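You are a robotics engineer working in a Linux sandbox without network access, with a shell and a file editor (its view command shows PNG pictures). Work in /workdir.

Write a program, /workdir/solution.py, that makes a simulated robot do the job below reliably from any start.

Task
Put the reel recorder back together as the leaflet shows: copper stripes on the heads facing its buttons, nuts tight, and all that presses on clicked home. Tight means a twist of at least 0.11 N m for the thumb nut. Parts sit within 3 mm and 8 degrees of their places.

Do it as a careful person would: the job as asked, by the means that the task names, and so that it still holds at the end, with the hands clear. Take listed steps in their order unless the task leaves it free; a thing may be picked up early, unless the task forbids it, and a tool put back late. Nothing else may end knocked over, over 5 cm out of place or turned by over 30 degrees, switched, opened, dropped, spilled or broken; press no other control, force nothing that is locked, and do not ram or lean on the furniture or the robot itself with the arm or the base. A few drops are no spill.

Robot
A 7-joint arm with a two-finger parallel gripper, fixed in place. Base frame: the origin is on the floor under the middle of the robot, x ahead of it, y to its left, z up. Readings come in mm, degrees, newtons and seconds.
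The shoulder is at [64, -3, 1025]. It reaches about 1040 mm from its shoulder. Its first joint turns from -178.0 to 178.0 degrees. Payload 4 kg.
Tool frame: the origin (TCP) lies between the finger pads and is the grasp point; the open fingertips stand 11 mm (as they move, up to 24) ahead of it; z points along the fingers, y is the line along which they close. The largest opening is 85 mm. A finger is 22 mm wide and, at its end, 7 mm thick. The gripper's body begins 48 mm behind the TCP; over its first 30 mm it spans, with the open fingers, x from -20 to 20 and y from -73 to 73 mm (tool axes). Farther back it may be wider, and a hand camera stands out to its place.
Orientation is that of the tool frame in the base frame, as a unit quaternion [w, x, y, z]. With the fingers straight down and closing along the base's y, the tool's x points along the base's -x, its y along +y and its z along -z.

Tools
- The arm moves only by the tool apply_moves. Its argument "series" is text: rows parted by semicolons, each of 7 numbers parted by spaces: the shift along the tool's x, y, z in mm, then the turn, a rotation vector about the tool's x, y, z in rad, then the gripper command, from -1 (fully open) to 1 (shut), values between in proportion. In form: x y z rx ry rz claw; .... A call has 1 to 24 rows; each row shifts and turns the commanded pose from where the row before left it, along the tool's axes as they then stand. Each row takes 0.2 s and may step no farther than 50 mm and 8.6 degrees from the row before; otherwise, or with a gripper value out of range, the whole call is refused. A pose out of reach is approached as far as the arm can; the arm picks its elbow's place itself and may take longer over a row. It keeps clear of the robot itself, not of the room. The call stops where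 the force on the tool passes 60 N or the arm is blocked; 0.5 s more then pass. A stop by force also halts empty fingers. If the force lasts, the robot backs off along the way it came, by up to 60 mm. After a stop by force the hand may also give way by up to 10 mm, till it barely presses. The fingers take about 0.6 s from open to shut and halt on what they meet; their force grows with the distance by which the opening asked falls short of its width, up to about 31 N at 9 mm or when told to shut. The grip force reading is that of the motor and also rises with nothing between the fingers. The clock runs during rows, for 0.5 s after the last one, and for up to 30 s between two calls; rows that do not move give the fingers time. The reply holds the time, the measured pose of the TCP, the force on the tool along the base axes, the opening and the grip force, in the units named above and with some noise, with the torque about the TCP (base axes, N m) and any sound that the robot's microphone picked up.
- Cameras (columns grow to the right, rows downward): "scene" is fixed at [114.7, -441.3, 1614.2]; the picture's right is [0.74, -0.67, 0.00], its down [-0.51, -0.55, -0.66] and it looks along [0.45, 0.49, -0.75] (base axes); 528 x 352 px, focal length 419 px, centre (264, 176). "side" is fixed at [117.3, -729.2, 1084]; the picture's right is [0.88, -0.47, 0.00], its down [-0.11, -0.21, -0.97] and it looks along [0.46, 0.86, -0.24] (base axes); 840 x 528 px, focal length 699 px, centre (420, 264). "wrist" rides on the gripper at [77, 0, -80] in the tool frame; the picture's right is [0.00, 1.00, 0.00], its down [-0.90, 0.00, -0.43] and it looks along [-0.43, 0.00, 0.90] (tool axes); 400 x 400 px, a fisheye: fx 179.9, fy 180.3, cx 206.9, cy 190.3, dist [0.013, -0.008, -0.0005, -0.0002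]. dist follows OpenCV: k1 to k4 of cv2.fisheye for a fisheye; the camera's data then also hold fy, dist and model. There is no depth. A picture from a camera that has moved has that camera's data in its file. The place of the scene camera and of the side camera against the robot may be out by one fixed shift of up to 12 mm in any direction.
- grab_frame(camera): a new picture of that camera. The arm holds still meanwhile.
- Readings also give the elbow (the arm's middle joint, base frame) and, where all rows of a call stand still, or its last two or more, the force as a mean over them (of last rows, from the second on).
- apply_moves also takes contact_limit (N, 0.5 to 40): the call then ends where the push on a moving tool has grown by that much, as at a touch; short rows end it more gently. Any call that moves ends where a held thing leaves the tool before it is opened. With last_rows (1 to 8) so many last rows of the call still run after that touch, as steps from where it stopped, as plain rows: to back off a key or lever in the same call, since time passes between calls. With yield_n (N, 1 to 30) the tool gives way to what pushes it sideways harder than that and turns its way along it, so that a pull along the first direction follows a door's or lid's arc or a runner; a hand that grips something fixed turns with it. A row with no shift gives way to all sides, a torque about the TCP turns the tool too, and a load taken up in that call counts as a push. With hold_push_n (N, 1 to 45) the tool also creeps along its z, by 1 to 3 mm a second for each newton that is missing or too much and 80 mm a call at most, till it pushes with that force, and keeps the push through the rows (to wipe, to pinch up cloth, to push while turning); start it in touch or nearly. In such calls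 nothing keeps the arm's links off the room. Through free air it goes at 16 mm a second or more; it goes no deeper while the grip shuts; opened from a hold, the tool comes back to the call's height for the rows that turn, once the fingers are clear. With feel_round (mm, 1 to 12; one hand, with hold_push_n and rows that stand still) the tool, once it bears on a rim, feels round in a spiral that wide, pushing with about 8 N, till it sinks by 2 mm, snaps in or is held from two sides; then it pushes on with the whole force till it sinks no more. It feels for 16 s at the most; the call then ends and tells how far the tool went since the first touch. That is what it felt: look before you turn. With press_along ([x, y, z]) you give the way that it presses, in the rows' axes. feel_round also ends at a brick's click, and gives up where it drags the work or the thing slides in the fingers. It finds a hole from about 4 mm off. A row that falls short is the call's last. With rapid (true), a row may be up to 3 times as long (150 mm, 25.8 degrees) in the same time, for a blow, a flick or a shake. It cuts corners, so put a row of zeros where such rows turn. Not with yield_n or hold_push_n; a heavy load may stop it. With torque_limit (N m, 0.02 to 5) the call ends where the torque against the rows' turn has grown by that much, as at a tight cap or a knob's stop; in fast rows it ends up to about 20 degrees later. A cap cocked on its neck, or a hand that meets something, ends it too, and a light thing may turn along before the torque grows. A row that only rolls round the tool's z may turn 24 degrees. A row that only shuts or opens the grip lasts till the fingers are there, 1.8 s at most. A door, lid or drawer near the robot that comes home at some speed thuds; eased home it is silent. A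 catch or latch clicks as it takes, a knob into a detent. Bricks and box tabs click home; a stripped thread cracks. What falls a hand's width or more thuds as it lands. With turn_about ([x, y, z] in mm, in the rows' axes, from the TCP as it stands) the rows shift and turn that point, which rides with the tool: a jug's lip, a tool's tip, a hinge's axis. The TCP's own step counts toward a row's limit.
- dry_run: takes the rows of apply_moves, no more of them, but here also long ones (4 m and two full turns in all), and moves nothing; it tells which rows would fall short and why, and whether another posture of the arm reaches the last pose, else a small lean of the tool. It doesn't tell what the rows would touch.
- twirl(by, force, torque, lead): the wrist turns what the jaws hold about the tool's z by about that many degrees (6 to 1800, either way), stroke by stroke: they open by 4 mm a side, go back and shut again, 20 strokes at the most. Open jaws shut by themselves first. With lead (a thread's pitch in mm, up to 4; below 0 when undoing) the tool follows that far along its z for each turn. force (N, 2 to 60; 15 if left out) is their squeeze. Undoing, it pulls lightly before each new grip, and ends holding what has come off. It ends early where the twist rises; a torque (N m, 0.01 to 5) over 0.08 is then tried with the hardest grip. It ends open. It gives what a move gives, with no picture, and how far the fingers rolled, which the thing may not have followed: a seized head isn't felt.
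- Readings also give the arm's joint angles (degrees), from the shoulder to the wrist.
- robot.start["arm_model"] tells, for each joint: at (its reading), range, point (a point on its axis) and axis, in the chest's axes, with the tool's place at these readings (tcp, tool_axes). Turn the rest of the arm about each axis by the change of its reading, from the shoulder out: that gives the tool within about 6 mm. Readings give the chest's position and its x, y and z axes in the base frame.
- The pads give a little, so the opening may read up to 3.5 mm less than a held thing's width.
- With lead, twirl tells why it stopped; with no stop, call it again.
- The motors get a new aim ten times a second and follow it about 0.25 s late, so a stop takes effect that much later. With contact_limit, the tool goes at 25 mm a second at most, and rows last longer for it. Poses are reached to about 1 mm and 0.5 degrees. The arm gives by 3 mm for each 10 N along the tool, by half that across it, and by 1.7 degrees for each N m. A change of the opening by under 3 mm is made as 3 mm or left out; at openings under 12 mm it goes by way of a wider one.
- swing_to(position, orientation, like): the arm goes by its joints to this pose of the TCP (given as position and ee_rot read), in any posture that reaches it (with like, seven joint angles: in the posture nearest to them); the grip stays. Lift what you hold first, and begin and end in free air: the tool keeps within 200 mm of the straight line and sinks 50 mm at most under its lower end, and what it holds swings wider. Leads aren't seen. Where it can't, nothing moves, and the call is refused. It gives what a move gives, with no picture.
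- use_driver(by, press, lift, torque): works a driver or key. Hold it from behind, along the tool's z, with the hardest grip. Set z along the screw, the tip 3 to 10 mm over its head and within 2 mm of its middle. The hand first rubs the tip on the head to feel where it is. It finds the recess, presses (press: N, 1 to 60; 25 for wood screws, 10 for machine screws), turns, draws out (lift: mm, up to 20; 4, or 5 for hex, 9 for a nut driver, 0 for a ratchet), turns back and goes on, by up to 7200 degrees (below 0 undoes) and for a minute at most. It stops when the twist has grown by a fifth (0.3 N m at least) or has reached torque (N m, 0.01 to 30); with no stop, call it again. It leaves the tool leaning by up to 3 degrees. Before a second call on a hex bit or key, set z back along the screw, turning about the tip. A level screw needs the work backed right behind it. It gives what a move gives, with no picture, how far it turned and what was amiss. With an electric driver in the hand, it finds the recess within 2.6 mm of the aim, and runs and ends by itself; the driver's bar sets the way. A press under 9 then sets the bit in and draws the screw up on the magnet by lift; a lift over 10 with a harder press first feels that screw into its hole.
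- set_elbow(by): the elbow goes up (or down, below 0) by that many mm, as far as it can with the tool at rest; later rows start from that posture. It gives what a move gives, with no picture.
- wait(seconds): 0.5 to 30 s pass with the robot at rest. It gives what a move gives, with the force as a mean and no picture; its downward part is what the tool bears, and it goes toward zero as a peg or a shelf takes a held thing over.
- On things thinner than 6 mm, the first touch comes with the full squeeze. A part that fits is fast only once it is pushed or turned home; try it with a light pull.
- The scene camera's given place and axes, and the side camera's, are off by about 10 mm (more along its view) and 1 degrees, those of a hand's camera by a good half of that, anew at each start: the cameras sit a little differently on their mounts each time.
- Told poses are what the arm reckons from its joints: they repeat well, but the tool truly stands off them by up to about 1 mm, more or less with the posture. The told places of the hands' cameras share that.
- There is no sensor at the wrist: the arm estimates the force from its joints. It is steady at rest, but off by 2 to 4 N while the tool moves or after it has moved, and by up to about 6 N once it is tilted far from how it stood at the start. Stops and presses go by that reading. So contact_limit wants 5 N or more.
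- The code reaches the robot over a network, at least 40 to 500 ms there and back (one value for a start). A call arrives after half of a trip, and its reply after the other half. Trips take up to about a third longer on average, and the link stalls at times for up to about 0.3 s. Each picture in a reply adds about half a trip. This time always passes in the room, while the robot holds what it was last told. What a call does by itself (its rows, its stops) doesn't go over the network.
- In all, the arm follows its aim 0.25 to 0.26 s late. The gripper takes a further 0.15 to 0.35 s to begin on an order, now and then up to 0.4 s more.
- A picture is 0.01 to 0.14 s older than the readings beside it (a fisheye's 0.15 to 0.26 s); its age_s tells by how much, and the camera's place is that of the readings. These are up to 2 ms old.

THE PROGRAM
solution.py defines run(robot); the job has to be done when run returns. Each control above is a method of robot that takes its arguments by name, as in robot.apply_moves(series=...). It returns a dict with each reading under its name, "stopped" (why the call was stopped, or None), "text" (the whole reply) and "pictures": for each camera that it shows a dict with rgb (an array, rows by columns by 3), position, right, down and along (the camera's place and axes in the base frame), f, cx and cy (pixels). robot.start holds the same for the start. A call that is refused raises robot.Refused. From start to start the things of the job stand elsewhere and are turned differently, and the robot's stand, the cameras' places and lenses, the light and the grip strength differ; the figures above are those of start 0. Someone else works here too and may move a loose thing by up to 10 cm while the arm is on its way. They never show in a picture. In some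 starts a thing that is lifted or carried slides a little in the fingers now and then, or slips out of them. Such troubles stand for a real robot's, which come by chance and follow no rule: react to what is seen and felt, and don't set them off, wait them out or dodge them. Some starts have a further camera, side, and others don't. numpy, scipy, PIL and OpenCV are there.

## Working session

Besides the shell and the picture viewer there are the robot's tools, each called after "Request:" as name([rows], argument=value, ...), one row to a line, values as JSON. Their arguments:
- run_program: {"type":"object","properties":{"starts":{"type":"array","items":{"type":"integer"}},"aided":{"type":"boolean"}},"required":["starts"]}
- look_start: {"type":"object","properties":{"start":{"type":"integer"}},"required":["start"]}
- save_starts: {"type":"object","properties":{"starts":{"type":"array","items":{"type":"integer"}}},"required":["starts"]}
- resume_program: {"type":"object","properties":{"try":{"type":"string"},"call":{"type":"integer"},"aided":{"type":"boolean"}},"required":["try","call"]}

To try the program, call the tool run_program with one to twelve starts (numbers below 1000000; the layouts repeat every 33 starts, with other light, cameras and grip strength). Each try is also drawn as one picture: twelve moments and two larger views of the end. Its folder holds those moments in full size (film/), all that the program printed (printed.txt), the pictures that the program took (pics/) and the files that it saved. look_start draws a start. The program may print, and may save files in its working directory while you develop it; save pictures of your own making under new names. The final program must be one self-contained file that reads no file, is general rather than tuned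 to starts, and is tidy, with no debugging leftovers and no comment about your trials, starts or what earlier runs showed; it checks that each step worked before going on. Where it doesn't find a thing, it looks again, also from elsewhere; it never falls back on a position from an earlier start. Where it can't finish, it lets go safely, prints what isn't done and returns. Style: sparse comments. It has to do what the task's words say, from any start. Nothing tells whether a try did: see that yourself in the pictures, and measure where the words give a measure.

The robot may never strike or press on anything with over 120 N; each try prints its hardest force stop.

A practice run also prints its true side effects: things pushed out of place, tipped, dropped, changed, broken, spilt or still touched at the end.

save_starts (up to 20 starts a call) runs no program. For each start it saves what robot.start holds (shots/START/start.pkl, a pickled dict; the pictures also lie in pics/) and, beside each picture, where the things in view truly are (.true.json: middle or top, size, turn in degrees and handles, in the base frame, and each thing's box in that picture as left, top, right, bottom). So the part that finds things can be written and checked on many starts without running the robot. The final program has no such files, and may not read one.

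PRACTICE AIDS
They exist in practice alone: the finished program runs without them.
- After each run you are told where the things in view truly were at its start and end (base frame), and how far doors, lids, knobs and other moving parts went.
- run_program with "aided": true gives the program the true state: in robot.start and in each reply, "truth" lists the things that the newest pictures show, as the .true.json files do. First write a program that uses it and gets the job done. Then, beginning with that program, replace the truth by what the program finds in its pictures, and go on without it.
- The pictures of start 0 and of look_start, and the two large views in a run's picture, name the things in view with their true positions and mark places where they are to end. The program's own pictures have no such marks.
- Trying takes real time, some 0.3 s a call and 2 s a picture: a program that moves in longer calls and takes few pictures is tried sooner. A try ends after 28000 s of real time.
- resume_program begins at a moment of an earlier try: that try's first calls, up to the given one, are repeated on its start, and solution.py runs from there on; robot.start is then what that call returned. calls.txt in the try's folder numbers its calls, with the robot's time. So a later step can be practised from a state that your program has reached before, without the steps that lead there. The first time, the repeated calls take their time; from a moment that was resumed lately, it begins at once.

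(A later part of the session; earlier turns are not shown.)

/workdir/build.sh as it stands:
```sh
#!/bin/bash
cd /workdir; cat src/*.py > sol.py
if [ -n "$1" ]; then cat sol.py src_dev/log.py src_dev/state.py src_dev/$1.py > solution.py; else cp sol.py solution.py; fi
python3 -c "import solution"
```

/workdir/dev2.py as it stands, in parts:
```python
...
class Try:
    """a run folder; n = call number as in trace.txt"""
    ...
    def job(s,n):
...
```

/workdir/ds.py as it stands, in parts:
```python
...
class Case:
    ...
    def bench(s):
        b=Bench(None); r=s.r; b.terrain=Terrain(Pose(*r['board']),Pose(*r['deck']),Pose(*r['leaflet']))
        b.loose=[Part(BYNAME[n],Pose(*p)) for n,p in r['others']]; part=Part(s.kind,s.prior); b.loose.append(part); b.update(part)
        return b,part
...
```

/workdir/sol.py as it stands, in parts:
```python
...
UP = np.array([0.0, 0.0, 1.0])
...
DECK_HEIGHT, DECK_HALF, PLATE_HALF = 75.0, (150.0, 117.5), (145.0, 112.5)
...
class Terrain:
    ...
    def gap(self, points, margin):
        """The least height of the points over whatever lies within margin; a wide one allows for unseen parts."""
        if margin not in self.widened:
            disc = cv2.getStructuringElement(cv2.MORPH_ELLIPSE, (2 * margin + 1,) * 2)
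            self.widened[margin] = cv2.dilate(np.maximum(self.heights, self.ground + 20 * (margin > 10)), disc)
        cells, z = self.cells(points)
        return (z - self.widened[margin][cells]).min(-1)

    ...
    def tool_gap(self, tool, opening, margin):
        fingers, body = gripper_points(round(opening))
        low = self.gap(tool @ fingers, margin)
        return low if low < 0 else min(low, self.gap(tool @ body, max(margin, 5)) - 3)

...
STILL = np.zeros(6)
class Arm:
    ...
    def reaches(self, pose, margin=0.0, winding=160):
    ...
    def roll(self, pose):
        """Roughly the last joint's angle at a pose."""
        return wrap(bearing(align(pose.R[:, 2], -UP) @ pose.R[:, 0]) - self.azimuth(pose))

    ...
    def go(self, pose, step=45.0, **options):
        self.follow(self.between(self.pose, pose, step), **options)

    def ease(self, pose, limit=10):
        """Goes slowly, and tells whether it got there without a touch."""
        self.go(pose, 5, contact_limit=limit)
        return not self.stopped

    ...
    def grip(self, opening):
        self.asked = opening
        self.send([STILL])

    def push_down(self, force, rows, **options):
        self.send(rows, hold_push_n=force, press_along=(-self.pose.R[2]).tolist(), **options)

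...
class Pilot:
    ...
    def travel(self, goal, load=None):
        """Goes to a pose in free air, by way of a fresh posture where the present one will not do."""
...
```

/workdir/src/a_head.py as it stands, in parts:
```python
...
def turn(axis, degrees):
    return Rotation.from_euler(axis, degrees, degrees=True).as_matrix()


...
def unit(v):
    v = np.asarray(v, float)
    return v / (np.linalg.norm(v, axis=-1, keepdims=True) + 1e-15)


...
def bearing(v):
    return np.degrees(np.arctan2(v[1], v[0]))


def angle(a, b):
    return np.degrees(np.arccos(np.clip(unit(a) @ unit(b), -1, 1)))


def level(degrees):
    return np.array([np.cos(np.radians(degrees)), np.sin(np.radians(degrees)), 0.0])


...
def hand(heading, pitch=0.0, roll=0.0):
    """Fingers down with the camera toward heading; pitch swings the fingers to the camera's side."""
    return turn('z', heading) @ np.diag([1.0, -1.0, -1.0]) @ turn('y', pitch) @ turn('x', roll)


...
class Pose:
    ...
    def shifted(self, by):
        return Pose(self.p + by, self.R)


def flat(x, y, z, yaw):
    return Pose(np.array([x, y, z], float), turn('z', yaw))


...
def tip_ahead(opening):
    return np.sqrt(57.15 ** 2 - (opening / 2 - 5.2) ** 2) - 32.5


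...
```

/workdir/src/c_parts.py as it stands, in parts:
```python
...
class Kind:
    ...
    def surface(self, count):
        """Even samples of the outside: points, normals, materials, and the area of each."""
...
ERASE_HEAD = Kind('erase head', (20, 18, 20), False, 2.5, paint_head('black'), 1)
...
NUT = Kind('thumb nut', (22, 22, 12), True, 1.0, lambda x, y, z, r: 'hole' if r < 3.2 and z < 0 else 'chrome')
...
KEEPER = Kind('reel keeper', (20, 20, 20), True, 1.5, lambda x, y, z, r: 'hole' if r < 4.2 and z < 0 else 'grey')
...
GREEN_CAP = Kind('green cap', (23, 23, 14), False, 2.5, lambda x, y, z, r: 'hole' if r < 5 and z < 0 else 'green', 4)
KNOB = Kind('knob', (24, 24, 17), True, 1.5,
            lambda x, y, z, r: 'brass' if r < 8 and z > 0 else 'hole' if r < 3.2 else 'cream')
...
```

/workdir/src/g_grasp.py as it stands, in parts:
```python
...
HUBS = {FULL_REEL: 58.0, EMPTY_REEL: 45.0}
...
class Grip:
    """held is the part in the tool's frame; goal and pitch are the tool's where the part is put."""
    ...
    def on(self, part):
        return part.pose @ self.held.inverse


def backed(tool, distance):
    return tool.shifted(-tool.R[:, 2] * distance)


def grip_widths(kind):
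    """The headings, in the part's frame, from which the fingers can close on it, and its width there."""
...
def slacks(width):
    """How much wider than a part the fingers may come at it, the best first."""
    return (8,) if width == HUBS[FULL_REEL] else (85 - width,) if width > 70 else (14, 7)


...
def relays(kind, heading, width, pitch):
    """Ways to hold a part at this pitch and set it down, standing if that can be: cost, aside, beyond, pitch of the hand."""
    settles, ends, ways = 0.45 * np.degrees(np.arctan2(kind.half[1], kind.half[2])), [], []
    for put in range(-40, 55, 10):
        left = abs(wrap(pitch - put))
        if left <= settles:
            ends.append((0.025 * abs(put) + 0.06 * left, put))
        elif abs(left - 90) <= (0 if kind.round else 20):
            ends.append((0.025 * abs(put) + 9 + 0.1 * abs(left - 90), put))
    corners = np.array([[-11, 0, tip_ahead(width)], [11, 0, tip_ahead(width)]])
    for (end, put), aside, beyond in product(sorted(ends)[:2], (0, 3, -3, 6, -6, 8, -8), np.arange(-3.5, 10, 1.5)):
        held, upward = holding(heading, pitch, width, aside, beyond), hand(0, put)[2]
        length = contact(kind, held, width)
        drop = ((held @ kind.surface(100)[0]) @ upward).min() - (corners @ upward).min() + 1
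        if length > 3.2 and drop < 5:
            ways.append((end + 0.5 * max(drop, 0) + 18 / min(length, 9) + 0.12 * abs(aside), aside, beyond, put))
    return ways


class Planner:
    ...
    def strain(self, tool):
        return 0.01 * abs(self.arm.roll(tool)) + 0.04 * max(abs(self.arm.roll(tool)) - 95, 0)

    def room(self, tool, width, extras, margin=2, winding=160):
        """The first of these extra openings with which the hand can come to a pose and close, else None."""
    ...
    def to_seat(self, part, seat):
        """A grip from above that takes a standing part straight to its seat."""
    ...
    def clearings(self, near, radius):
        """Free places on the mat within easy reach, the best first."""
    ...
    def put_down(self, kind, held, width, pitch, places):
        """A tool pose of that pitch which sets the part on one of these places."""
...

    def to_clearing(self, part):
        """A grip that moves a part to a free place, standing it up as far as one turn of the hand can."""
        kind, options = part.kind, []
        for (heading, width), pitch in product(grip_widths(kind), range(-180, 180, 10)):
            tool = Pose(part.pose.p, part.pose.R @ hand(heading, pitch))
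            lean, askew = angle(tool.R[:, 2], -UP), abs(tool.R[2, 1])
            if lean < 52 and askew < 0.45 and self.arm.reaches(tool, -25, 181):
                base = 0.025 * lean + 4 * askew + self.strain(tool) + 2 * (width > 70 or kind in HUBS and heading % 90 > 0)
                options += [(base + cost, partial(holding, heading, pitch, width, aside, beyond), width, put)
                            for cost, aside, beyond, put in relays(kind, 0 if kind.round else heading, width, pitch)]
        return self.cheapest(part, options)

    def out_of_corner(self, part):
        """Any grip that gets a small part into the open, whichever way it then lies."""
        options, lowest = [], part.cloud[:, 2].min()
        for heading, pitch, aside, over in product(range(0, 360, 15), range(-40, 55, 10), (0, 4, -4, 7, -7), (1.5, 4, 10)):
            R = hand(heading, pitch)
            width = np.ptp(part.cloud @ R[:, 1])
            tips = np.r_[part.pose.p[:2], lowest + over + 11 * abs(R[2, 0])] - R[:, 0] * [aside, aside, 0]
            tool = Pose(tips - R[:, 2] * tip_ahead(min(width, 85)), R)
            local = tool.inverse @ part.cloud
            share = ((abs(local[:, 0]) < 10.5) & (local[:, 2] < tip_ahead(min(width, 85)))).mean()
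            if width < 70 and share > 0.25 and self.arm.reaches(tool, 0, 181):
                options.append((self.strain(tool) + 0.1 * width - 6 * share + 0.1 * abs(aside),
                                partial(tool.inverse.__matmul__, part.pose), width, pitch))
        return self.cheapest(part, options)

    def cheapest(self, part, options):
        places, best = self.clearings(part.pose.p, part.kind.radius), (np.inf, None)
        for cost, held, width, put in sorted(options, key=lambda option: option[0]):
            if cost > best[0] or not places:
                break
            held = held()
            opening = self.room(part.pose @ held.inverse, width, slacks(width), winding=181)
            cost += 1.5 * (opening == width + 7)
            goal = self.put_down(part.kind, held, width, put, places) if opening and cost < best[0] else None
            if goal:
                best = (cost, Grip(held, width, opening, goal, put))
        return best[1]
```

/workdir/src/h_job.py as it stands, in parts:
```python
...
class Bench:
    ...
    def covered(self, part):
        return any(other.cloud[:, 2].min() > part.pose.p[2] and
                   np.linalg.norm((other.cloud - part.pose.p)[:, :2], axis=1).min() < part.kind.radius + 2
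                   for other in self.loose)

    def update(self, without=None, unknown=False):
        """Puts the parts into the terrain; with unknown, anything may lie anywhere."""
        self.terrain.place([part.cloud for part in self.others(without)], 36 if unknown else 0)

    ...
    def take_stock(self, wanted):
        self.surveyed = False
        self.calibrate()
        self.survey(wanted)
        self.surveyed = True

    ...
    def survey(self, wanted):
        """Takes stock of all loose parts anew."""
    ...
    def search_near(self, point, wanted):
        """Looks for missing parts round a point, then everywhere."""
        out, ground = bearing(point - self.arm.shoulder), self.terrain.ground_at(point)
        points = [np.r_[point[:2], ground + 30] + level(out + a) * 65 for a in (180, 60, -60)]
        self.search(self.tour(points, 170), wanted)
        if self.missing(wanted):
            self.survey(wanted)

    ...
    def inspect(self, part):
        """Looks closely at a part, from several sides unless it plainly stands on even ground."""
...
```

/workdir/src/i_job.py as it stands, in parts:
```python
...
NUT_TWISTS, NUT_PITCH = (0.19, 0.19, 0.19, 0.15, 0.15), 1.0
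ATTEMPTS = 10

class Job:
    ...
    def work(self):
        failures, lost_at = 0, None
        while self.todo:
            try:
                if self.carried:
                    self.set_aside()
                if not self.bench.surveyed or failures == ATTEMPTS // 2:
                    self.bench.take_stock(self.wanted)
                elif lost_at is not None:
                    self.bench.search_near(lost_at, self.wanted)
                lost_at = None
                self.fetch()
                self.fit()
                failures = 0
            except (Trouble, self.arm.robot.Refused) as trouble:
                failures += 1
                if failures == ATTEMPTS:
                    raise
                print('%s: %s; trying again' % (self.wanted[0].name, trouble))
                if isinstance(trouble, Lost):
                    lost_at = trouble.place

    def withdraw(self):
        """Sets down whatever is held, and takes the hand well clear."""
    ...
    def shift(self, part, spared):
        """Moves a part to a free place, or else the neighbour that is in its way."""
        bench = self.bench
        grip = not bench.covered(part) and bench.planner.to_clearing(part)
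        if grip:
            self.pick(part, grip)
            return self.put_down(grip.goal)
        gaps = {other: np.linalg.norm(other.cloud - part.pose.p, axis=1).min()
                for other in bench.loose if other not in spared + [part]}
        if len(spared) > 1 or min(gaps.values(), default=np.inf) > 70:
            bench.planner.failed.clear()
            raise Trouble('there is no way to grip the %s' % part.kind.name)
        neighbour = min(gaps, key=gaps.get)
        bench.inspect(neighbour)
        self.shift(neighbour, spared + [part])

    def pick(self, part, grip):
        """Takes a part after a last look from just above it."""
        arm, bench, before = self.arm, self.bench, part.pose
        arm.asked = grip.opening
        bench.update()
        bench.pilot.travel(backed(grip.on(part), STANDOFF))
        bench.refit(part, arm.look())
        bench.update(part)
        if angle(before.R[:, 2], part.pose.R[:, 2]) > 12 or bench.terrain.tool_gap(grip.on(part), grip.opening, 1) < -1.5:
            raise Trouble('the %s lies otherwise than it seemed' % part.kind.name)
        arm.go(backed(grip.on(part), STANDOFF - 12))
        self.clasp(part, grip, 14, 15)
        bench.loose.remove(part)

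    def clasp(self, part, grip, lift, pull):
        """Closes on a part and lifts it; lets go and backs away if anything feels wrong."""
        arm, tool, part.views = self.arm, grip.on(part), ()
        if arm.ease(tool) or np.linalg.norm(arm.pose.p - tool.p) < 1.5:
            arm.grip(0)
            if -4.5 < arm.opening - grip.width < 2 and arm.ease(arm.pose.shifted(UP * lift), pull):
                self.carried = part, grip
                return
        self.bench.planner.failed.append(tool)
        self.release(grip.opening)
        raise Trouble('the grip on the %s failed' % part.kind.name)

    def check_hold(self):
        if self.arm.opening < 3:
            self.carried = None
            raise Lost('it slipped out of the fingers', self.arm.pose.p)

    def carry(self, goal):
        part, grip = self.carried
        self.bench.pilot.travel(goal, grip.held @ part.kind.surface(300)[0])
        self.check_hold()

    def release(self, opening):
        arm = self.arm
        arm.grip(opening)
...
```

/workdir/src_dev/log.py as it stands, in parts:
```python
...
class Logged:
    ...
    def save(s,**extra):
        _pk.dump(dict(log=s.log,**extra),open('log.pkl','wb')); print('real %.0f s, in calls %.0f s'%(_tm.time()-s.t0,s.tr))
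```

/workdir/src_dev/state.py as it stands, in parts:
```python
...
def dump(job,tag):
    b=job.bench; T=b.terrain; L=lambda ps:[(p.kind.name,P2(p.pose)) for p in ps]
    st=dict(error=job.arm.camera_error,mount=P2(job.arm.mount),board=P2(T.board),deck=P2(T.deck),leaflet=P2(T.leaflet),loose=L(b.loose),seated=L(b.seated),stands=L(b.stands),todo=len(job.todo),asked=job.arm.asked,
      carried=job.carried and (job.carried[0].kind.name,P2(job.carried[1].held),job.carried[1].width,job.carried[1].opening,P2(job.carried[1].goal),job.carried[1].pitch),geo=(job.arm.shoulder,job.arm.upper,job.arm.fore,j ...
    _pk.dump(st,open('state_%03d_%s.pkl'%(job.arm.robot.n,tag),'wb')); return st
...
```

```bash
cd /workdir && python3 - <<'E'
def sub(f,a,b,n=1):
    s=open(f).read(); assert s.count(a)>=1,(f,a); open(f,'w').write(s.replace(a,b,n))
g='src/g_grasp.py'
sub(g,"cost, aside, beyond, pitch of the hand.","cost, place in the hand, pitch at the end.")
sub(g,"0.12 * abs(aside), aside, beyond, put))","0.12 * abs(aside), held.p, put))")
s=open(g).read()
s=s[:s.index("    def to_clearing(self, part):")]
s+='''    def to_clearing(self, part):
        """A grip that moves a part to a free place, standing it up as far as one turn of the hand can."""
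        kind, options = part.kind, []
        for (heading, width), pitch in product(grip_widths(kind), range(-180, 180, 10)):
            attitude = hand(heading, pitch)
            tool = Pose(part.pose.p, part.pose.R @ attitude)
            lean, askew = angle(tool.R[:, 2], -UP), abs(tool.R[2, 1])
            if lean < 52 and askew < 0.45 and self.arm.reaches(tool, -25, 181):
                base = 0.025 * lean + 4 * askew + self.strain(tool) + 2 * (width > 70 or kind in HUBS and heading % 90 > 0)
                options += [(base + cost, Pose(place, attitude.T), width, put)
                            for cost, place, put in relays(kind, 0 if kind.round else heading, width, pitch)]
        return self.cheapest(part, options)

    def out_of_corner(self, part):
        """Any grip that gets a small part into the open, whichever way it then lies."""
        options, cloud = [], part.cloud
        for heading, pitch in product(range(0, 360, 15), range(-40, 55, 10)) if part.kind.radius < 30 else []:
            R = hand(heading, pitch)
            width = np.ptp(cloud @ R[:, 1])
            for aside, over in product((0, 4, -4, 7, -7), (1.5, 4, 10)):
                tips = np.r_[part.pose.p[:2], cloud[:, 2].min() + over + 11 * abs(R[2, 0])] - level(heading) * aside
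                tool = backed(Pose(tips, R), tip_ahead(width))
                across, _, ahead = ((cloud - tips) @ R).T
                share = ((abs(across) < 10.5) & (ahead < 0)).mean()
                if share > 0.25 and self.arm.reaches(tool, 0, 181):
                    cost = self.strain(tool) + 0.1 * width + 0.1 * abs(aside) - 6 * share
                    options.append((cost, tool.inverse @ part.pose, width, pitch))
        return self.cheapest(part, options)

    def cheapest(self, part, options):
        """The best of these holds that has room, both where the part lies and at a free place."""
        places, best = self.clearings(part.pose.p, part.kind.radius), (np.inf, None)
        for cost, held, width, put in sorted(options, key=lambda option: option[0]):
            if cost > best[0] or not places:
                break
            opening = self.room(part.pose @ held.inverse, width, slacks(width), winding=181)
            cost += 1.5 * (opening == width + 7)
            goal = self.put_down(part.kind, held, width, put, places) if opening and cost < best[0] else None
            if goal:
                best = (cost, Grip(held, width, opening, goal, put))
        return best[1]
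'''
open(g,'w').write(s)

j='src/i_job.py'
sub(j,"ATTEMPTS = 10","ATTEMPTS = 12")
sub(j,"""                if not self.bench.surveyed or failures == ATTEMPTS // 2:
                    self.bench.take_stock(self.wanted)
                elif lost_at is not None:
                    self.bench.search_near(lost_at, self.wanted)
""","""                if not self.bench.surveyed or failures == ATTEMPTS // 2:
                    self.bench.take_stock(self.wanted)
                elif lost_at is not None:
                    self.bench.search_near(lost_at, self.wanted)
                elif failures and failures % 2 == 0:
                    self.bench.survey(self.wanted)
""")
sub(j,"""        grip = not bench.covered(part) and bench.planner.to_clearing(part)
""","""        grip = not bench.covered(part) and (bench.planner.to_clearing(part) or bench.planner.out_of_corner(part))
""")
sub(j,"bench.planner.failed.clear()","bench.bad_grips.clear()",2)
sub(j,"self.bench.planner.failed.append(tool)","self.bench.bad_grips.append(tool)")
sub(j,"""            if -4.5 < arm.opening - grip.width < 2 and arm.ease(arm.pose.shifted(UP * lift), pull):
""","""            narrowest = min(grip.width, *part.kind.size[part.kind.radius > 30:])
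            if narrowest - 4.5 < arm.opening < grip.width + 3 and arm.ease(arm.pose.shifted(UP * lift), pull):
""")
sub(j,"""        self.bench.pilot.travel(goal, grip.held @ part.kind.surface(300)[0])
        self.check_hold()
""","""        try:
            self.bench.pilot.travel(goal, grip.held @ part.kind.surface(300)[0])
        finally:
            self.check_hold()
""")
sub(j,"""        if self.arm.opening < 3:
            self.carried = None
""","""        if self.arm.opening < 3 or 'left the tool' in (self.arm.stopped or ''):
            self.carried = None
""")
E
sed -i 's/            narrowest = min(grip.width, \*part.kind.size\[part.kind.radius > 30:\])/            narrowest = min(part.kind.size) if part.kind.radius < 20 else grip.width/' src/i_job.py
grep -n "narrowest" src/i_job.py; ./build.sh full; cat > t23.py <<'E'
from dev2 import *
T=Try('023_start8'); job=T.job(772); b=job.bench; a=job.arm; pl=b.planner
part=[p for p in b.loose if p.kind is GREEN_CAP][0]; b.update(part); t=time.time(); g=pl.out_of_corner(part)
print(g and (g.on(part).p.round(1),g.width,g.opening,g.pitch,g.on(part).yaw,g.goal.p.round()),time.time()-t)
b.loose=[part]
for kind,R in ((NUT,np.eye(3)),(GREEN_CAP,turn('z',40)),(KEEPER,turn('x',90))):
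  part.kind=kind; print(kind.name)
  for x in (290,284,278,272,260,245):
    row=''
    for y in (0,40,80,130):
        part.pose=Pose(np.array([x,y,749+kind.half[2]]),R); b.update(part); t=time.time(); g=pl.to_clearing(part); h=g or pl.out_of_corner(part)
        row+=' %4s'%('A' if g else 'b' if h else '-')
    print(x,row,'%.1f s'%(time.time()-t))
E
python3 t23.py
```

```text
116:            narrowest = min(part.kind.size) if part.kind.radius < 20 else grip.width
117:            if narrowest - 4.5 < arm.opening < grip.width + 3 and arm.ease(arm.pose.shifted(UP * lift), pull):
None 0.3702716827392578
thumb nut
290     -    -    -    - 1.2 s
284     -    -    -    A 0.2 s
278     -    -    b    A 0.1 s
272     A    A    A    A 0.1 s
260     A    A    A    A 0.2 s
245     A    A    A    A 0.1 s
green cap
290     -    -    -    - 0.7 s
284     -    -    -    b 0.6 s
278     -    -    b    A 0.2 s
272     b    b    A    A 0.1 s
260     b    b    A    A 0.1 s
245     b    b    A    A 0.1 s
reel keeper
290     -    -    -    - 0.8 s
284     -    -    -    b 0.7 s
278     -    -    b    b 0.7 s
272     b    b    b    b 0.7 s
260     b    b    A    A 0.2 s
245     A    A    A    A 0.2 s
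```

```bash
cd /workdir && python3 - <<'E'
def sub(f,a,b,n=1):
    s=open(f).read(); assert s.count(a)>=1,(f,a); open(f,'w').write(s.replace(a,b,n))
g='src/g_grasp.py'
sub(g,"""        for heading, pitch in product(range(0, 360, 15), range(-40, 55, 10)) if part.kind.radius < 30 else []:
""","""        pitches = (*range(-40, -10, 10), *range(-12, 14, 2), *range(20, 60, 10)) if part.kind.radius < 30 else ()
        for heading, pitch in product(range(0, 360, 15), pitches):
""")
E
./build.sh full; python3 t23.py; cat > t24.py <<'E'
from dev2 import *
T=Try('023_start8'); job=T.job(772); b=job.bench; a=job.arm; pl=b.planner; te=b.terrain
part=[p for p in b.loose if p.kind is GREEN_CAP][0]; b.update(part); cloud=part.cloud
print(te.deck.p,[(p.kind.name,p.pose.p.round()) for p in b.loose])
for heading in (0,180,-15,165):
  for pitch in (4,6,8,10):
    p=pitch if abs(heading)>90 else -pitch
    R=hand(heading,p); width=np.ptp(cloud@R[:,1]); aside=7 if abs(heading)<90 else -7
    tips=np.r_[part.pose.p[:2],cloud[:,2].min()+1.5+11*abs(R[2,0])]-level(heading)*aside; tool=backed(Pose(tips,R),tip_ahead(width))
    print(heading,p,tool.p.round(1),[a.reaches(backed(tool,k),0,181) for k in (0,42)],round(a.roll(tool)),np.round([te.tool_gap(tool,width,1)]+[te.tool_gap(backed(tool,k),width+7,2) for k in (0,8,20)],1))
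E
python3 t24.py
```

```text
(array([269.6, -41.4, 775.8]), np.float64(30.353250264576054), np.float64(44.353250264576054), 8, np.float64(-180.0), array([ 358., -294.,  776.])) 0.6414933204650879
thumb nut
290     -    -    -    - 1.8 s
284     -    -    -    A 0.2 s
278     -    -    b    A 0.1 s
272     A    A    A    A 0.1 s
260     A    A    A    A 0.2 s
245     A    A    A    A 0.1 s
green cap
290     -    -    -    - 1.3 s
284     -    -    -    b 1.2 s
278     -    b    b    A 0.2 s
272     b    b    A    A 0.1 s
260     b    b    A    A 0.1 s
245     b    b    A    A 0.1 s
reel keeper
290     -    -    -    b 1.4 s
284     -    -    -    b 1.3 s
278     -    b    b    b 1.2 s
272     b    b    b    b 1.2 s
260     b    b    A    A 0.2 s
245     A    A    A    A 0.2 s
[419.91  -0.33 824.21] [('knob', array([382., 371., 758.])), ('knob', array([335., 376., 758.])), ('green cap', array([273., -41., 756.]))]
0 -4 [268.  -41.4 775.2] [False, np.True_] 10 [-8.4 -8.4 -0.4 11.5]
0 -6 [268.8 -41.4 775.5] [False, np.True_] 10 [-11.7 -11.7  -3.7   8.2]
0 -8 [269.6 -41.4 775.8] [np.True_, np.True_] 9 [-15.  -15.   -6.8   6.1]
0 -10 [270.4 -41.4 776. ] [np.True_, np.True_] 9 [-16.9 -16.9  -9.    2.8]
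180 4 [268.  -41.4 775.2] [False, np.True_] -170 [ 1.5  2.2 10.2 22.1]
180 6 [268.8 -41.4 775.5] [False, np.True_] -170 [ 1.5  2.2 10.1 22.1]
180 8 [269.6 -41.4 775.8] [np.True_, np.True_] -171 [ 1.2  1.2  1.2 13.1]
180 10 [270.4 -41.4 776. ] [np.True_, np.True_] -171 [-7.4 -7.4  0.5  5.7]
-15 -4 [268.2 -40.1 775.3] [False, np.True_] -4 [-20.4 -19.5 -18.4  -6.4]
-15 -6 [269.  -40.3 775.6] [False, np.True_] -4 [-27.5 -26.6 -25.5 -15.9]
-15 -8 [269.8 -40.5 775.9] [np.True_, np.True_] -3 [-34.5 -33.8 -28.1 -18.5]
-15 -10 [270.6 -40.7 776.2] [np.True_, np.True_] -3 [-34.8 -36.4 -31.7 -21.5]
165 4 [268.2 -40.1 775.3] [False, np.True_] 176 [-20.4 -19.5 -18.4  -6.4]
165 6 [269.  -40.3 775.6] [False, np.True_] 176 [-27.5 -26.6 -25.5 -15.9]
165 8 [269.8 -40.5 775.9] [np.True_, np.True_] 177 [-34.5 -33.8 -28.1 -18.5]
165 10 [270.6 -40.7 776.2] [np.True_, np.True_] 177 [-34.8 -36.4 -31.7 -21.5]
```

```bash
cd /workdir && python3 - <<'E'
def sub(f,a,b,n=1):
    s=open(f).read(); assert s.count(a)>=1,(f,a); open(f,'w').write(s.replace(a,b,n))
g='src/g_grasp.py'
sub(g,"""    def cheapest(self, part, options):""",'''    def stroke(self, part):
        """The shut hand's pose on a part's top, and the shift that draws the part away from the deck's wall."""
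        deck, top = self.terrain.deck, part.cloud[:, 2].max()
        local = (deck.inverse @ part.pose.p)[:2]
        out = unit(deck.R[:, :2] @ (local - np.clip(local, np.negative(DECK_HALF), DECK_HALF)))
        if part.pose.p[2] > deck.p[2] or np.min([self.terrain.gap(part.cloud + out * by, 1) for by in (10, 20, 30)]) < -3:
            return None
        for aside, roll, heading in product((3, 9, 14), (0, 14, -14, 24, -24, 32, -32), (0, 180)):
            R = hand(bearing(out) + heading, 0, roll)
            edge = np.r_[part.pose.p[:2], top] + out * aside
            tool = backed(Pose(edge + R[:, 1] * -7.5 * np.sign(R[2, 1].round(3)) * -1, R), tip_ahead(0))
            way = [tool.shifted(by) for by in (UP * 30, UP * 10, -UP, out * 15, out * 30, out * 30 + UP * 30)]
            if all(self.arm.reaches(pose, 0, 170) and self.terrain.tool_gap(pose, 0, 1) > 0.7 for pose in way):
                return tool, out * 30
        return None

    def cheapest(self, part, options):''')
sub(g,"edge + R[:, 1] * -7.5 * np.sign(R[2, 1].round(3)) * -1","edge + R[:, 1] * 7.5 * np.sign(R[2, 1].round(3))")
j='src/i_job.py'
sub(j,"""    def pick(self, part, grip):""",'''    def drag(self, part, touch, by):
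        """Slides a part over the board under the fingertips."""
        arm = self.arm
        arm.asked = 0
        self.bench.update()
        self.bench.pilot.travel(touch.shifted(UP * 30))
        arm.ease(touch.shifted(-UP * 3), 6)
        arm.push_down(6, [STILL] * 3 + [np.r_[by @ touch.R / 10, 0, 0, 0]] * 10 + [STILL])
        arm.go(arm.pose.shifted(UP * 30))
        part.pose, part.views = part.pose.shifted(by), ()

    def pick(self, part, grip):''')
E
cat > src_dev/x6.py <<'E'
def run(robot):
    robot=Logged(robot); job=Job(robot); b=job.bench
    try:
        b.take_stock(job.wanted); dump(job,'stock')
        parts=sorted([p for p in b.loose if p.kind.radius<20],key=lambda p:np.linalg.norm(p.pose.p-[300,0,750]))[:9]
        for part in parts:
          try:
            b.inspect(part); s=b.planner.stroke(part)
            if not s: print(part.kind.name,'no stroke'); continue
            p0=part.pose; job.drag(part,*s); F=job.arm.stopped
            try: b.inspect(part)
            except Lost:
                b.search_near(p0.p,job.wanted); part=min([p for p in b.loose if p.kind is part.kind],key=lambda p:np.linalg.norm(p.pose.p-p0.p))
            print(part.kind.name,p0.p.round(0),'tilt %.0f>%.0f'%(p0.tilt,part.pose.tilt),'lean %.0f'%angle(s[0].R[:,2],-UP),'asked',s[1][:2].round(0),'moved',(part.pose.p-p0.p)[:2].round(0))
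          except Trouble as e: print(part.kind.name,e)
        job.withdraw()
    finally: robot.save()
E
./build.sh x6
```

```text
(no output)
```

Request:
run_program(starts=[8,13], aided=true)

```text
start 8: the program ran to its end; ended at 408 s after 245 calls; force stops 0; side effects: none; picture: runs/024_start8/film.png
truly, at the start (base frame, mm): reel recorder deck middle [420.0, 0.0, 804.0], turned -90.0 degrees; reel table middle [640.0, 310.0, 745.0], turned -55.0 degrees; full tape reel middle [485.0, 255.0, 767.0], turned -90.0 degrees; guide roller middle [227.0, 428.0, 755.0], turned -146.0 degrees; reel table middle [476.0, -356.0, 754.0], turned 160.0 degrees; empty tape reel middle [485.0, -255.0, 767.0], turned -90.0 degrees; guide roller middle [232.0, -102.0, 755.0], turned 167.0 degrees; pinch roller middle [419.0, -418.0, 755.0], turned -133.0 degrees; reel keeper middle [386.0, 448.0, 759.0], turned -17.0 degrees; control knob middle [381.0, 371.0, 757.0], turned -80.0 degrees; reel keeper middle [234.0, -363.0, 759.0], turned -97.0 degrees; control knob middle [334.0, 376.0, 757.0], turned 85.0 degrees; thumb nut middle [198.0, 303.0, 751.0], turned -88.0 degrees; thumb nut middle [299.0, -319.0, 755.0], turned -121.0 degrees; thumb nut middle [279.0, -185.0, 755.0], turned 107.0 degrees; erase head middle [222.0, 264.0, 759.0], turned 10.0 degrees
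truly, at the end (base frame, mm): reel recorder deck middle [420.0, 0.0, 804.0], turned -90.0 degrees; reel table middle [640.0, 310.0, 745.0], turned -55.0 degrees; full tape reel middle [485.0, 255.0, 767.0], turned -90.0 degrees; guide roller middle [227.0, 428.0, 755.0], turned -146.0 degrees; reel table middle [476.0, -356.0, 754.0], turned 160.0 degrees; empty tape reel middle [485.0, -255.0, 767.0], turned -90.0 degrees; guide roller middle [233.0, -102.0, 755.0], turned 164.0 degrees; pinch roller middle [419.0, -418.0, 755.0], turned -133.0 degrees; reel keeper middle [386.0, 448.0, 759.0], turned -17.0 degrees; control knob middle [381.0, 371.0, 757.0], turned -80.0 degrees; reel keeper middle [226.0, -380.0, 759.0], turned -30.0 degrees; control knob middle [334.0, 375.0, 757.0], turned 85.0 degrees; thumb nut middle [196.0, 312.0, 751.0], turned -76.0 degrees; thumb nut middle [297.0, -334.0, 760.0], turned -169.0 degrees; thumb nut middle [265.0, -199.0, 760.0], turned 140.0 degrees; erase head middle [222.0, 264.0, 759.0], turned 10.0 degrees
green cap [273. -42. 757.] tilt 0>0 lean 32 asked [-30.  -0.] moved [1. 4.]
guide roller [ 233. -102.  756.] tilt 0>0 lean 24 asked [-30.  -0.] moved [ 0. -1.]
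thumb nut [ 279. -186.  756.] tilt 0>90 lean 0 asked [-17. -25.] moved [-13. -13.]
play head [368. 262. 760.] tilt 0>0 lean 0 asked [-0. 30.] moved [-1. 24.]
erase head no stroke
thumb nut [199. 303. 752.] tilt 90>90 lean 0 asked [-17.  25.] moved [-3.  9.]
thumb nut [ 299. -320.  756.] tilt 0>90 lean 0 asked [ -1. -30.] moved [ -2. -14.]
reel keeper [ 235. -364.  760.] tilt 0>90 lean 0 asked [ -9. -29.] moved [ -9. -16.]
knob [334. 376. 758.] tilt 0>0 lean 0 asked [-0. 30.] moved [-0. -2.]
real 566 s, in calls 518 s

start 13: the program crashed; ended at 320 s after 202 calls; force stops 0; side effects: reel roller on the floor; picture: runs/024_start13/film.png
truly, at the start (base frame, mm): reel recorder deck middle [420.0, 0.0, 804.0], turned -90.0 degrees; reel table middle [472.0, 368.0, 754.0], turned 83.0 degrees; full tape reel middle [485.0, 255.0, 767.0], turned -90.0 degrees; guide roller middle [194.0, 203.0, 748.0], turned 96.0 degrees; reel table middle [537.0, -423.0, 754.0], turned 45.0 degrees; empty tape reel middle [485.0, -255.0, 767.0], turned -90.0 degrees; guide roller middle [266.0, -403.0, 755.0], turned -93.0 degrees; pinch roller middle [200.0, -215.0, 751.0], turned -165.0 degrees; reel keeper middle [400.0, 357.0, 759.0], turned -169.0 degrees; control knob middle [292.0, 413.0, 757.0], turned 106.0 degrees; reel keeper middle [305.0, -425.0, 759.0], turned -65.0 degrees; control knob middle [215.0, 286.0, 757.0], turned 66.0 degrees; thumb nut middle [222.0, 432.0, 755.0], turned -83.0 degrees; thumb nut middle [276.0, -326.0, 755.0], turned -95.0 degrees; thumb nut middle [396.0, -294.0, 755.0], turned 87.0 degrees; erase head middle [357.0, 180.0, 759.0], turned 130.0 degrees
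truly, at the end (base frame, mm): reel recorder deck middle [420.0, 0.0, 804.0], turned -90.0 degrees; reel table middle [472.0, 368.0, 754.0], turned 83.0 degrees; full tape reel middle [485.0, 255.0, 767.0], turned -90.0 degrees; guide roller middle [195.0, 202.0, 748.0], turned 94.0 degrees; reel table middle [537.0, -423.0, 754.0], turned 45.0 degrees; empty tape reel middle [485.0, -255.0, 767.0], turned -90.0 degrees; guide roller middle [266.0, -403.0, 755.0], turned -93.0 degrees; pinch roller middle [356.0, -359.0, 6.0], turned 85.0 degrees; reel keeper middle [400.0, 357.0, 759.0], turned -169.0 degrees; control knob middle [292.0, 413.0, 757.0], turned 106.0 degrees; reel keeper middle [305.0, -425.0, 759.0], turned -65.0 degrees; control knob middle [215.0, 286.0, 757.0], turned 66.0 degrees; thumb nut middle [222.0, 432.0, 755.0], turned -83.0 degrees; thumb nut middle [276.0, -326.0, 755.0], turned -95.0 degrees; thumb nut middle [396.0, -294.0, 755.0], turned 87.0 degrees; erase head middle [357.0, 180.0, 759.0], turned 130.0 degrees
green cap [227.  96. 756.] tilt 0>0 lean 24 asked [-30.  -0.] moved [-12.  -1.]
erase head no stroke
guide roller [194. 203. 749.] tilt 90>90 lean 14 asked [-27.  13.] moved [ 3. -1.]
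pinch roller [ 200. -216.  750.] tilt 26>0 lean 0 asked [-25. -16.] moved [238. 493.]
real 372 s, in calls 315 s
Traceback (most recent call last):
  File "solution.py", line 1925, in run
    b.inspect(part); s=b.planner.stroke(part)
    ~~~~~~~~~^^^^^^
  File "solution.py", line 1522, in inspect
    self.refit(part, self.pilot.look_at(part.pose.p, asked[-1], 135 + part.kind.radius / 2, part.views))
    ~~~~~~~~~~^^^^^^^^^^^^^^^^^^^^^^^^^^^^^^^^^^^^^^^^^^^^^^^^^^^^^^^^^^^^^^^^^^^^^^^^^^^^^^^^^^^^^^^^^^
  File "solution.py", line 1882, in g
    try: r=f(self,*a,**k)
           ~^^^^^^^^^^^^^
  File "solution.py", line 1882, in g
    try: r=f(self,*a,**k)
           ~^^^^^^^^^^^^^
  File "solution.py", line 1511, in refit
    self.loose.remove(part)
    ~~~~~~~~~~~~~~~~~^^^^^^
ValueError: list.remove(x): x not in list
```

```bash
cd /workdir && python3 - <<'E'
def sub(f,a,b,n=1):
    s=open(f).read(); assert s.count(a)>=1,(f,a); open(f,'w').write(s.replace(a,b,n))
def cut(f,a,b,new):
    s=open(f).read(); i=s.index(a); k=s.index(b,i); open(f,'w').write(s[:i]+new+s[k:])
g='src/g_grasp.py'
cut(g,"    def stroke(self, part):","    def cheapest(",'''    def stroke(self, part):
        """Where the shut hand starts and ends to push a part along the deck's wall, and the part's shift."""
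        terrain, cloud = self.terrain, part.cloud
        local = (terrain.deck.inverse @ part.pose.p)[:2]
        out = terrain.deck.R[:, :2] @ (local - np.clip(local, np.negative(DECK_HALF), DECK_HALF))
        if not 0 < np.linalg.norm(out) < 45:
            return None
        ways = sorted([level(bearing(out) + side) for side in (90, -90)], key=lambda way: way @ (self.arm.shoulder - part.pose.p))
        for way, travel, aside in product(ways, (70, 35), (0, 6, 11, 15)):
            if any(abs(terrain.gap(cloud + way * travel * share, 1)) > 3 for share in (0.3, 0.6, 1, 1.4)):
                continue
            for roll, heading in product((0, 10, -10, 18, -18, 26, -26, 32, -32), (0, 180)):
                R = hand(bearing(out) + heading, 0, roll)
                tips = np.r_[part.pose.p[:2], cloud[:, 2].min() + 2.5 + 7.5 * abs(R[2, 1])] + unit(out) * aside
                start = backed(Pose(tips - way * (part.kind.radius + 17 + 0.3 * abs(roll)), R), tip_ahead(0))
                poses = [start.shifted(way * by + UP * lift) for lift in (0, 30) for by in np.linspace(0, travel + 10, 5)]
                if all(self.arm.reaches(pose) and terrain.tool_gap(pose, 0, 1) > 0.7 for pose in poses):
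                    return start, poses[4], way * travel
        return None

''')
j='src/i_job.py'
cut(j,"    def drag(self, part, touch, by):","    def pick(",'''    def push(self, part, start, end, by):
        arm = self.arm
        arm.asked = 0
        self.bench.update()
        self.bench.pilot.travel(start.shifted(UP * 30))
        if arm.ease(start):
            arm.ease(end)
            part.pose, part.views = part.pose.shifted(by), ()
        arm.ease(arm.pose.shifted(UP * 30 - unit(by) * 4))

''')
sub(j,"""        gaps = {other:""","""        stroke = not bench.covered(part) and bench.planner.stroke(part)
        if stroke:
            return self.push(part, *stroke)
        gaps = {other:""")
E
cat > src_dev/x6.py <<'E'
def run(robot):
    robot=Logged(robot); job=Job(robot); b=job.bench
    try:
        b.take_stock(job.wanted); dump(job,'stock'); deck=b.terrain.deck
        # put parts close to the front wall, then push them along it
        for kind,y in ((GREEN_CAP,-30),(NUT,10),(KEEPER,-10),(ERASE_HEAD,30),(KNOB,0)):
          try:
            near=lambda p0:min([p for p in b.loose if p.kind is kind],key=lambda p:np.linalg.norm(p.pose.p-p0)+20*p.pose.tilt)
            part=near([280,0,750]); b.inspect(part)
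            if part.pose.p[0]<268 or abs(part.pose.p[1])>60:
                grip=b.planner.to_seat(part,deck@flat(0,0,60,0))
                job.pick(part,grip); b.update()
                for roll in (25,-25):
                    R=hand(0,0,roll); goal=Pose(np.array([274,y,749+62.]),R)
                    if job.arm.reaches(goal) and b.terrain.tool_gap(goal,job.arm.opening+8,2)>1: break
                job.carry(goal); job.arm.grip(grip.width+8); job.carried=None; job.arm.go(goal.shifted(UP*60))
                b.search_near(goal.p,job.wanted); part=near(goal.p); part=min([p for p in b.loose if p.kind is kind],key=lambda p:np.linalg.norm(p.pose.p-goal.p)); b.inspect(part)
            for i in range(3):
                can=bool(b.planner.to_clearing(part) or b.planner.out_of_corner(part)); s=b.planner.stroke(part)
                print(kind.name,part.pose.p.round(0),'tilt %.0f'%part.pose.tilt,'grippable',can,'stroke',s and (s[2][:2].round(),round(angle(s[0].R[:,2],-UP))))
                if not s or (i and can): break
                job.push(part,*s); p0=part.pose.p
                try: b.inspect(part)
                except Lost:
                    print(' lost'); b.search_near(p0,job.wanted); part=min([p for p in b.loose if p.kind is kind],key=lambda p:np.linalg.norm(p.pose.p-p0)); b.inspect(part)
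            job.shift(part,[])
          except Trouble as e: print(kind.name,e)
        job.withdraw()
    finally: robot.save()
E
./build.sh x6; cat > t25.py <<'E'
from dev2 import *
T=Try('023_start8'); job=T.job(772); b=job.bench; a=job.arm; pl=b.planner
part=[p for p in b.loose if p.kind is GREEN_CAP][0]
b.loose=[part]
for kind,R in ((NUT,np.eye(3)),(GREEN_CAP,turn('z',40)),(KEEPER,turn('x',90))):
  part.kind=kind; print(kind.name)
  for x in (291,286,280,274):
    row=''
    for y in (0,-40,80,130):
        part.pose=Pose(np.array([min(x,302.4-(part.kind.cloud@R.T)[:,0].max()),y,749+kind.half[2]]),R); b.update(part); t=time.time(); s=pl.stroke(part)
        row+=' %8s'%('%d/%d'%(s[2][1],angle(s[0].R[:,2],-UP)) if s else '-')
    print(x,row,'%.1f s'%(time.time()-t))
E
python3 t25.py
```

```text
thumb nut
291         -        -        -        - 0.0 s
286     34/26   -69/26    69/18    69/10 0.0 s
280     34/26   -69/26    69/18    69/10 0.0 s
274     34/26   -69/26    69/18    69/10 0.0 s
green cap
291         -        -        -        - 0.0 s
286     34/26    69/26    69/18    69/10 0.0 s
280     34/26   -69/26    69/18    69/10 0.0 s
274     34/26   -69/26    69/18    69/10 0.0 s
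reel keeper
291     34/26    69/26    69/18    69/10 0.0 s
286     34/26   -69/26    69/18    69/10 0.0 s
280     34/26   -69/26    69/18    69/10 0.0 s
274     34/26   -69/26    69/18    69/10 0.0 s
```

```bash
cd /workdir && python3 - <<'E'
def sub(f,a,b,n=1):
    s=open(f).read(); assert s.count(a)>=1,(f,a); open(f,'w').write(s.replace(a,b,n))
g='src/g_grasp.py'
sub(g,"terrain.gap(cloud + way * travel * share, 1)","terrain.gap(cloud + unit(out) * 3 + way * travel * share, 1)")
sub(g,"if all(self.arm.reaches(pose) and terrain.tool_gap(pose, 0, 1)","if all(self.arm.reaches(pose, 0, 170) and terrain.tool_gap(pose, 0, 1)")
E
./build.sh x6; python3 t25.py
```

```text
thumb nut
291     34/26   -69/26    69/18    69/10 0.0 s
286     34/26   -69/26    69/18    69/10 0.0 s
280     34/26   -69/26    69/18    69/10 0.0 s
274     34/26   -69/26    69/18    69/10 0.0 s
green cap
291     34/26   -69/26    69/18    69/10 0.0 s
286     34/26   -69/26    69/18    69/10 0.0 s
280     34/26   -69/26    69/18    69/10 0.0 s
274     34/26   -69/26    69/18    69/10 0.0 s
reel keeper
291     34/26   -69/26    69/18    69/10 0.0 s
286     34/26   -69/26    69/18    69/10 0.0 s
280     34/26   -69/26    69/18    69/10 0.0 s
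274     34/26   -69/26    69/18    69/10 0.0 s
```

Request:
run_program(starts=[8,13], aided=true)

```text
start 8: the program ran to its end; ended at 758 s after 403 calls; force stops 0; side effects: none; picture: runs/025_start8/film.png
truly, at the start (base frame, mm): reel recorder deck middle [420.0, 0.0, 804.0], turned -90.0 degrees; reel table middle [640.0, 310.0, 745.0], turned -55.0 degrees; full tape reel middle [485.0, 255.0, 767.0], turned -90.0 degrees; guide roller middle [227.0, 428.0, 755.0], turned -146.0 degrees; reel table middle [476.0, -356.0, 754.0], turned 160.0 degrees; empty tape reel middle [485.0, -255.0, 767.0], turned -90.0 degrees; guide roller middle [232.0, -102.0, 755.0], turned 167.0 degrees; pinch roller middle [419.0, -418.0, 755.0], turned -133.0 degrees; reel keeper middle [386.0, 448.0, 759.0], turned -17.0 degrees; control knob middle [381.0, 371.0, 757.0], turned -80.0 degrees; reel keeper middle [234.0, -363.0, 759.0], turned -97.0 degrees; control knob middle [334.0, 376.0, 757.0], turned 85.0 degrees; thumb nut middle [198.0, 303.0, 751.0], turned -88.0 degrees; thumb nut middle [299.0, -319.0, 755.0], turned -121.0 degrees; thumb nut middle [279.0, -185.0, 755.0], turned 107.0 degrees; erase head middle [222.0, 264.0, 759.0], turned 10.0 degrees
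truly, at the end (base frame, mm): reel recorder deck middle [420.0, 0.0, 804.0], turned -90.0 degrees; reel table middle [640.0, 310.0, 745.0], turned -55.0 degrees; full tape reel middle [485.0, 255.0, 767.0], turned -90.0 degrees; guide roller middle [227.0, 428.0, 755.0], turned -146.0 degrees; reel table middle [476.0, -356.0, 754.0], turned 160.0 degrees; empty tape reel middle [485.0, -255.0, 767.0], turned -90.0 degrees; guide roller middle [232.0, -102.0, 755.0], turned 167.0 degrees; pinch roller middle [419.0, -418.0, 755.0], turned -133.0 degrees; reel keeper middle [386.0, 448.0, 759.0], turned -17.0 degrees; control knob middle [381.0, 371.0, 757.0], turned -80.0 degrees; reel keeper middle [291.0, 307.0, 759.0], turned 27.0 degrees; control knob middle [263.0, 407.0, 757.0], turned 30.0 degrees; thumb nut middle [198.0, 303.0, 751.0], turned -88.0 degrees; thumb nut middle [299.0, -319.0, 755.0], turned -121.0 degrees; thumb nut middle [285.0, -115.0, 755.0], turned -178.0 degrees; erase head middle [458.0, 387.0, 759.0], turned -150.0 degrees
green cap [273. -42. 756.] tilt 0 grippable True stroke (array([ -0., -70.]), 26)
green cap [ 289. -108.  756.] tilt 0 grippable False stroke (array([ -0., -35.]), 10)
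green cap [ 288. -140.  756.] tilt 0 grippable True stroke None
thumb nut [274.  -2. 755.] tilt 0 grippable False stroke (array([ -0., -35.]), 32)
thumb nut [280. -17. 755.] tilt 0 grippable False stroke (array([ -0., -70.]), 32)
 lost
thumb nut [280. -26. 755.] tilt 0 grippable False stroke (array([ -0., -70.]), 32)
reel keeper [275.  -0. 759.] tilt 0 grippable True stroke (array([ -0., -35.]), 26)
reel keeper [276. -24. 759.] tilt 0 grippable True stroke (array([ -0., -70.]), 32)
erase head [276.  16. 759.] tilt 0 grippable True stroke (array([ 0., 35.]), 32)
 lost
erase head [241.  97. 759.] tilt 0 grippable True stroke None
knob [274.   6. 758.] tilt 0 grippable True stroke (array([ 0., 35.]), 32)
knob [275.  24. 758.] tilt 0 grippable True stroke (array([ 0., 70.]), 32)
knob it slipped out of the fingers
real 904 s, in calls 827 s

start 13: the program crashed; ended at 115 s after 81 calls; force stops 0; side effects: none; picture: runs/025_start13/film.png
truly, at the start (base frame, mm): reel recorder deck middle [420.0, 0.0, 804.0], turned -90.0 degrees; reel table middle [472.0, 368.0, 754.0], turned 83.0 degrees; full tape reel middle [485.0, 255.0, 767.0], turned -90.0 degrees; guide roller middle [194.0, 203.0, 748.0], turned 96.0 degrees; reel table middle [537.0, -423.0, 754.0], turned 45.0 degrees; empty tape reel middle [485.0, -255.0, 767.0], turned -90.0 degrees; guide roller middle [266.0, -403.0, 755.0], turned -93.0 degrees; pinch roller middle [200.0, -215.0, 751.0], turned -165.0 degrees; reel keeper middle [400.0, 357.0, 759.0], turned -169.0 degrees; control knob middle [292.0, 413.0, 757.0], turned 106.0 degrees; reel keeper middle [305.0, -425.0, 759.0], turned -65.0 degrees; control knob middle [215.0, 286.0, 757.0], turned 66.0 degrees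; thumb nut middle [222.0, 432.0, 755.0], turned -83.0 degrees; thumb nut middle [276.0, -326.0, 755.0], turned -95.0 degrees; thumb nut middle [396.0, -294.0, 755.0], turned 87.0 degrees; erase head middle [357.0, 180.0, 759.0], turned 130.0 degrees
truly, at the end (base frame, mm): reel recorder deck middle [420.0, 0.0, 804.0], turned -90.0 degrees; reel table middle [472.0, 368.0, 754.0], turned 83.0 degrees; full tape reel middle [485.0, 255.0, 767.0], turned -90.0 degrees; guide roller middle [194.0, 203.0, 748.0], turned 96.0 degrees; reel table middle [537.0, -423.0, 754.0], turned 45.0 degrees; empty tape reel middle [485.0, -255.0, 767.0], turned -90.0 degrees; guide roller middle [266.0, -403.0, 755.0], turned -93.0 degrees; pinch roller middle [200.0, -215.0, 751.0], turned -165.0 degrees; reel keeper middle [400.0, 357.0, 759.0], turned -169.0 degrees; control knob middle [292.0, 413.0, 757.0], turned 106.0 degrees; reel keeper middle [305.0, -425.0, 759.0], turned -65.0 degrees; control knob middle [215.0, 286.0, 757.0], turned 66.0 degrees; thumb nut middle [222.0, 432.0, 755.0], turned -83.0 degrees; thumb nut middle [276.0, -326.0, 755.0], turned -95.0 degrees; thumb nut middle [396.0, -294.0, 755.0], turned 87.0 degrees; play head middle [314.0, 298.0, 759.0], turned -179.0 degrees
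real 119 s, in calls 94 s
Traceback (most recent call last):
  File "solution.py", line 1935, in run
    job.pick(part,grip); b.update()
    ~~~~~~~~^^^^^^^^^^^
  File "solution.py", line 1888, in g
    try: r=f(self,*a,**k)
           ~^^^^^^^^^^^^^
  File "solution.py", line 1659, in pick
    arm.asked = grip.opening
                ^^^^^^^^^^^^
AttributeError: 'NoneType' object has no attribute 'opening'
```

```bash
cd /workdir && python3 - <<'E'
from dev2 import *
t=Try('025_start8')
for n,(name,k,r) in enumerate(t.log):
    if name=='apply_moves' and k.get('contact_limit')==10 and r['gripper_width']<1 and r['position'][2]<790:
        w,x,y,z=r['ee_rot']; R=Rotation.from_quat([x,y,z,w]).as_matrix()
        print(n,np.round(r['position']),'z',R[:,2].round(2),'rows',k['series'].count(';')+1,np.round(r['ft_force']),[int(j) for j in r['joint angles']],(r['stopped'] or '')[:50])
E
grep -n "!!" runs/025_start8/trace.txt | cut -c1-120
```

```text
85 [273. -10. 776.] z [ 0.    0.44 -0.9 ] rows 8 [-2.  1.  2.] [-28, 35, 8, 142, -56, 31, -88] 
86 [272. -90. 777.] z [ 0.    0.44 -0.9 ] rows 18 [-4.  2.  1.] [-34, 37, 17, 133, -43, 41, -89] 
103 [274. -75. 777.] z [-0.    0.18 -0.98] rows 8 [-3.  0.  2.] [-28, 29, 4, 142, -38, 17, -110] 
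104 [ 274. -119.  777.] z [-0.    0.17 -0.99] rows 11 [-2.  1.  3.] [-32, 29, 8, 138, -33, 21, -107] 
167 [259.  50. 776.] z [-0.   -0.53 -0.85] rows 8 [-0. -0.  1.] [43, 39, -4, 135, 41, 37, 92] 
168 [260.   6. 776.] z [-0.   -0.53 -0.85] rows 10 [2. 1. 0.] [41, 38, 1, 141, 49, 31, 91] 
179 [274.  10. 776.] z [ 0.    0.53 -0.85] rows 7 [-2. -1.  2.] [-20, 39, 20, 141, -62, 43, -78] 
180 [274.  -6. 777.] z [ 0.    0.53 -0.85] rows 18 [-2.  0.  1.] [-21, 39, 22, 140, -59, 44, -79] stopped in row 5: the force on the tool changed by
201 [274.   0. 776.] z [-0.    0.53 -0.85] rows 7 [-3.  0.  1.] [-22, 39, 19, 140, -59, 42, -80] 
202 [274. -80. 776.] z [ 0.01  0.53 -0.85] rows 18 [-4.  1.  0.] [-30, 41, 26, 131, -47, 51, -81] 
217 [274. -66. 776.] z [-0.    0.31 -0.95] rows 8 [-2.  2.  1.] [-33, 32, 5, 139, -41, 25, -101] 
218 [ 271. -116.  778.] z [-0.01  0.32 -0.95] rows 17 [-4.  1.  1.] [-37, 33, 11, 133, -35, 32, -99] stopped in row 12: the force on the tool changed b
265 [276.  49. 776.] z [-0.   -0.44 -0.9 ] rows 7 [-1.  0.  1.] [34, 36, -7, 136, 45, 34, 95] 
266 [274.   4. 777.] z [ 0.   -0.44 -0.9 ] rows 10 [-1.  2.  1.] [32, 35, 0, 142, 53, 27, 94] 
324 [276. -39. 776.] z [-0.    0.53 -0.85] rows 8 [-3.  2.  2.] [-28, 40, 19, 135, -51, 45, -83] 
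325 [276.   5. 777.] z [ 0.    0.53 -0.85] rows 10 [-4.  0.  1.] [-25, 39, 15, 140, -59, 41, -82] 
387 [274. -48. 776.] z [-0.    0.53 -0.85] rows 7 [-4.  1.  2.] [-31, 40, 18, 134, -48, 45, -85] 
388 [275.  -4. 777.] z [ 0.    0.53 -0.85] rows 11 [-3. -1.  5.] [-27, 38, 13, 140, -56, 39, -83] 
22:185 !! refit Lost the thumb nut is no longer where it lay
23:185 !! refit Lost the thumb nut is no longer where it lay
47:331 !! refit Lost the erase head is no longer where it lay
48:331 !! refit Lost the erase head is no longer where it lay
62:402 !! put_down Lost it slipped out of the fingers
```

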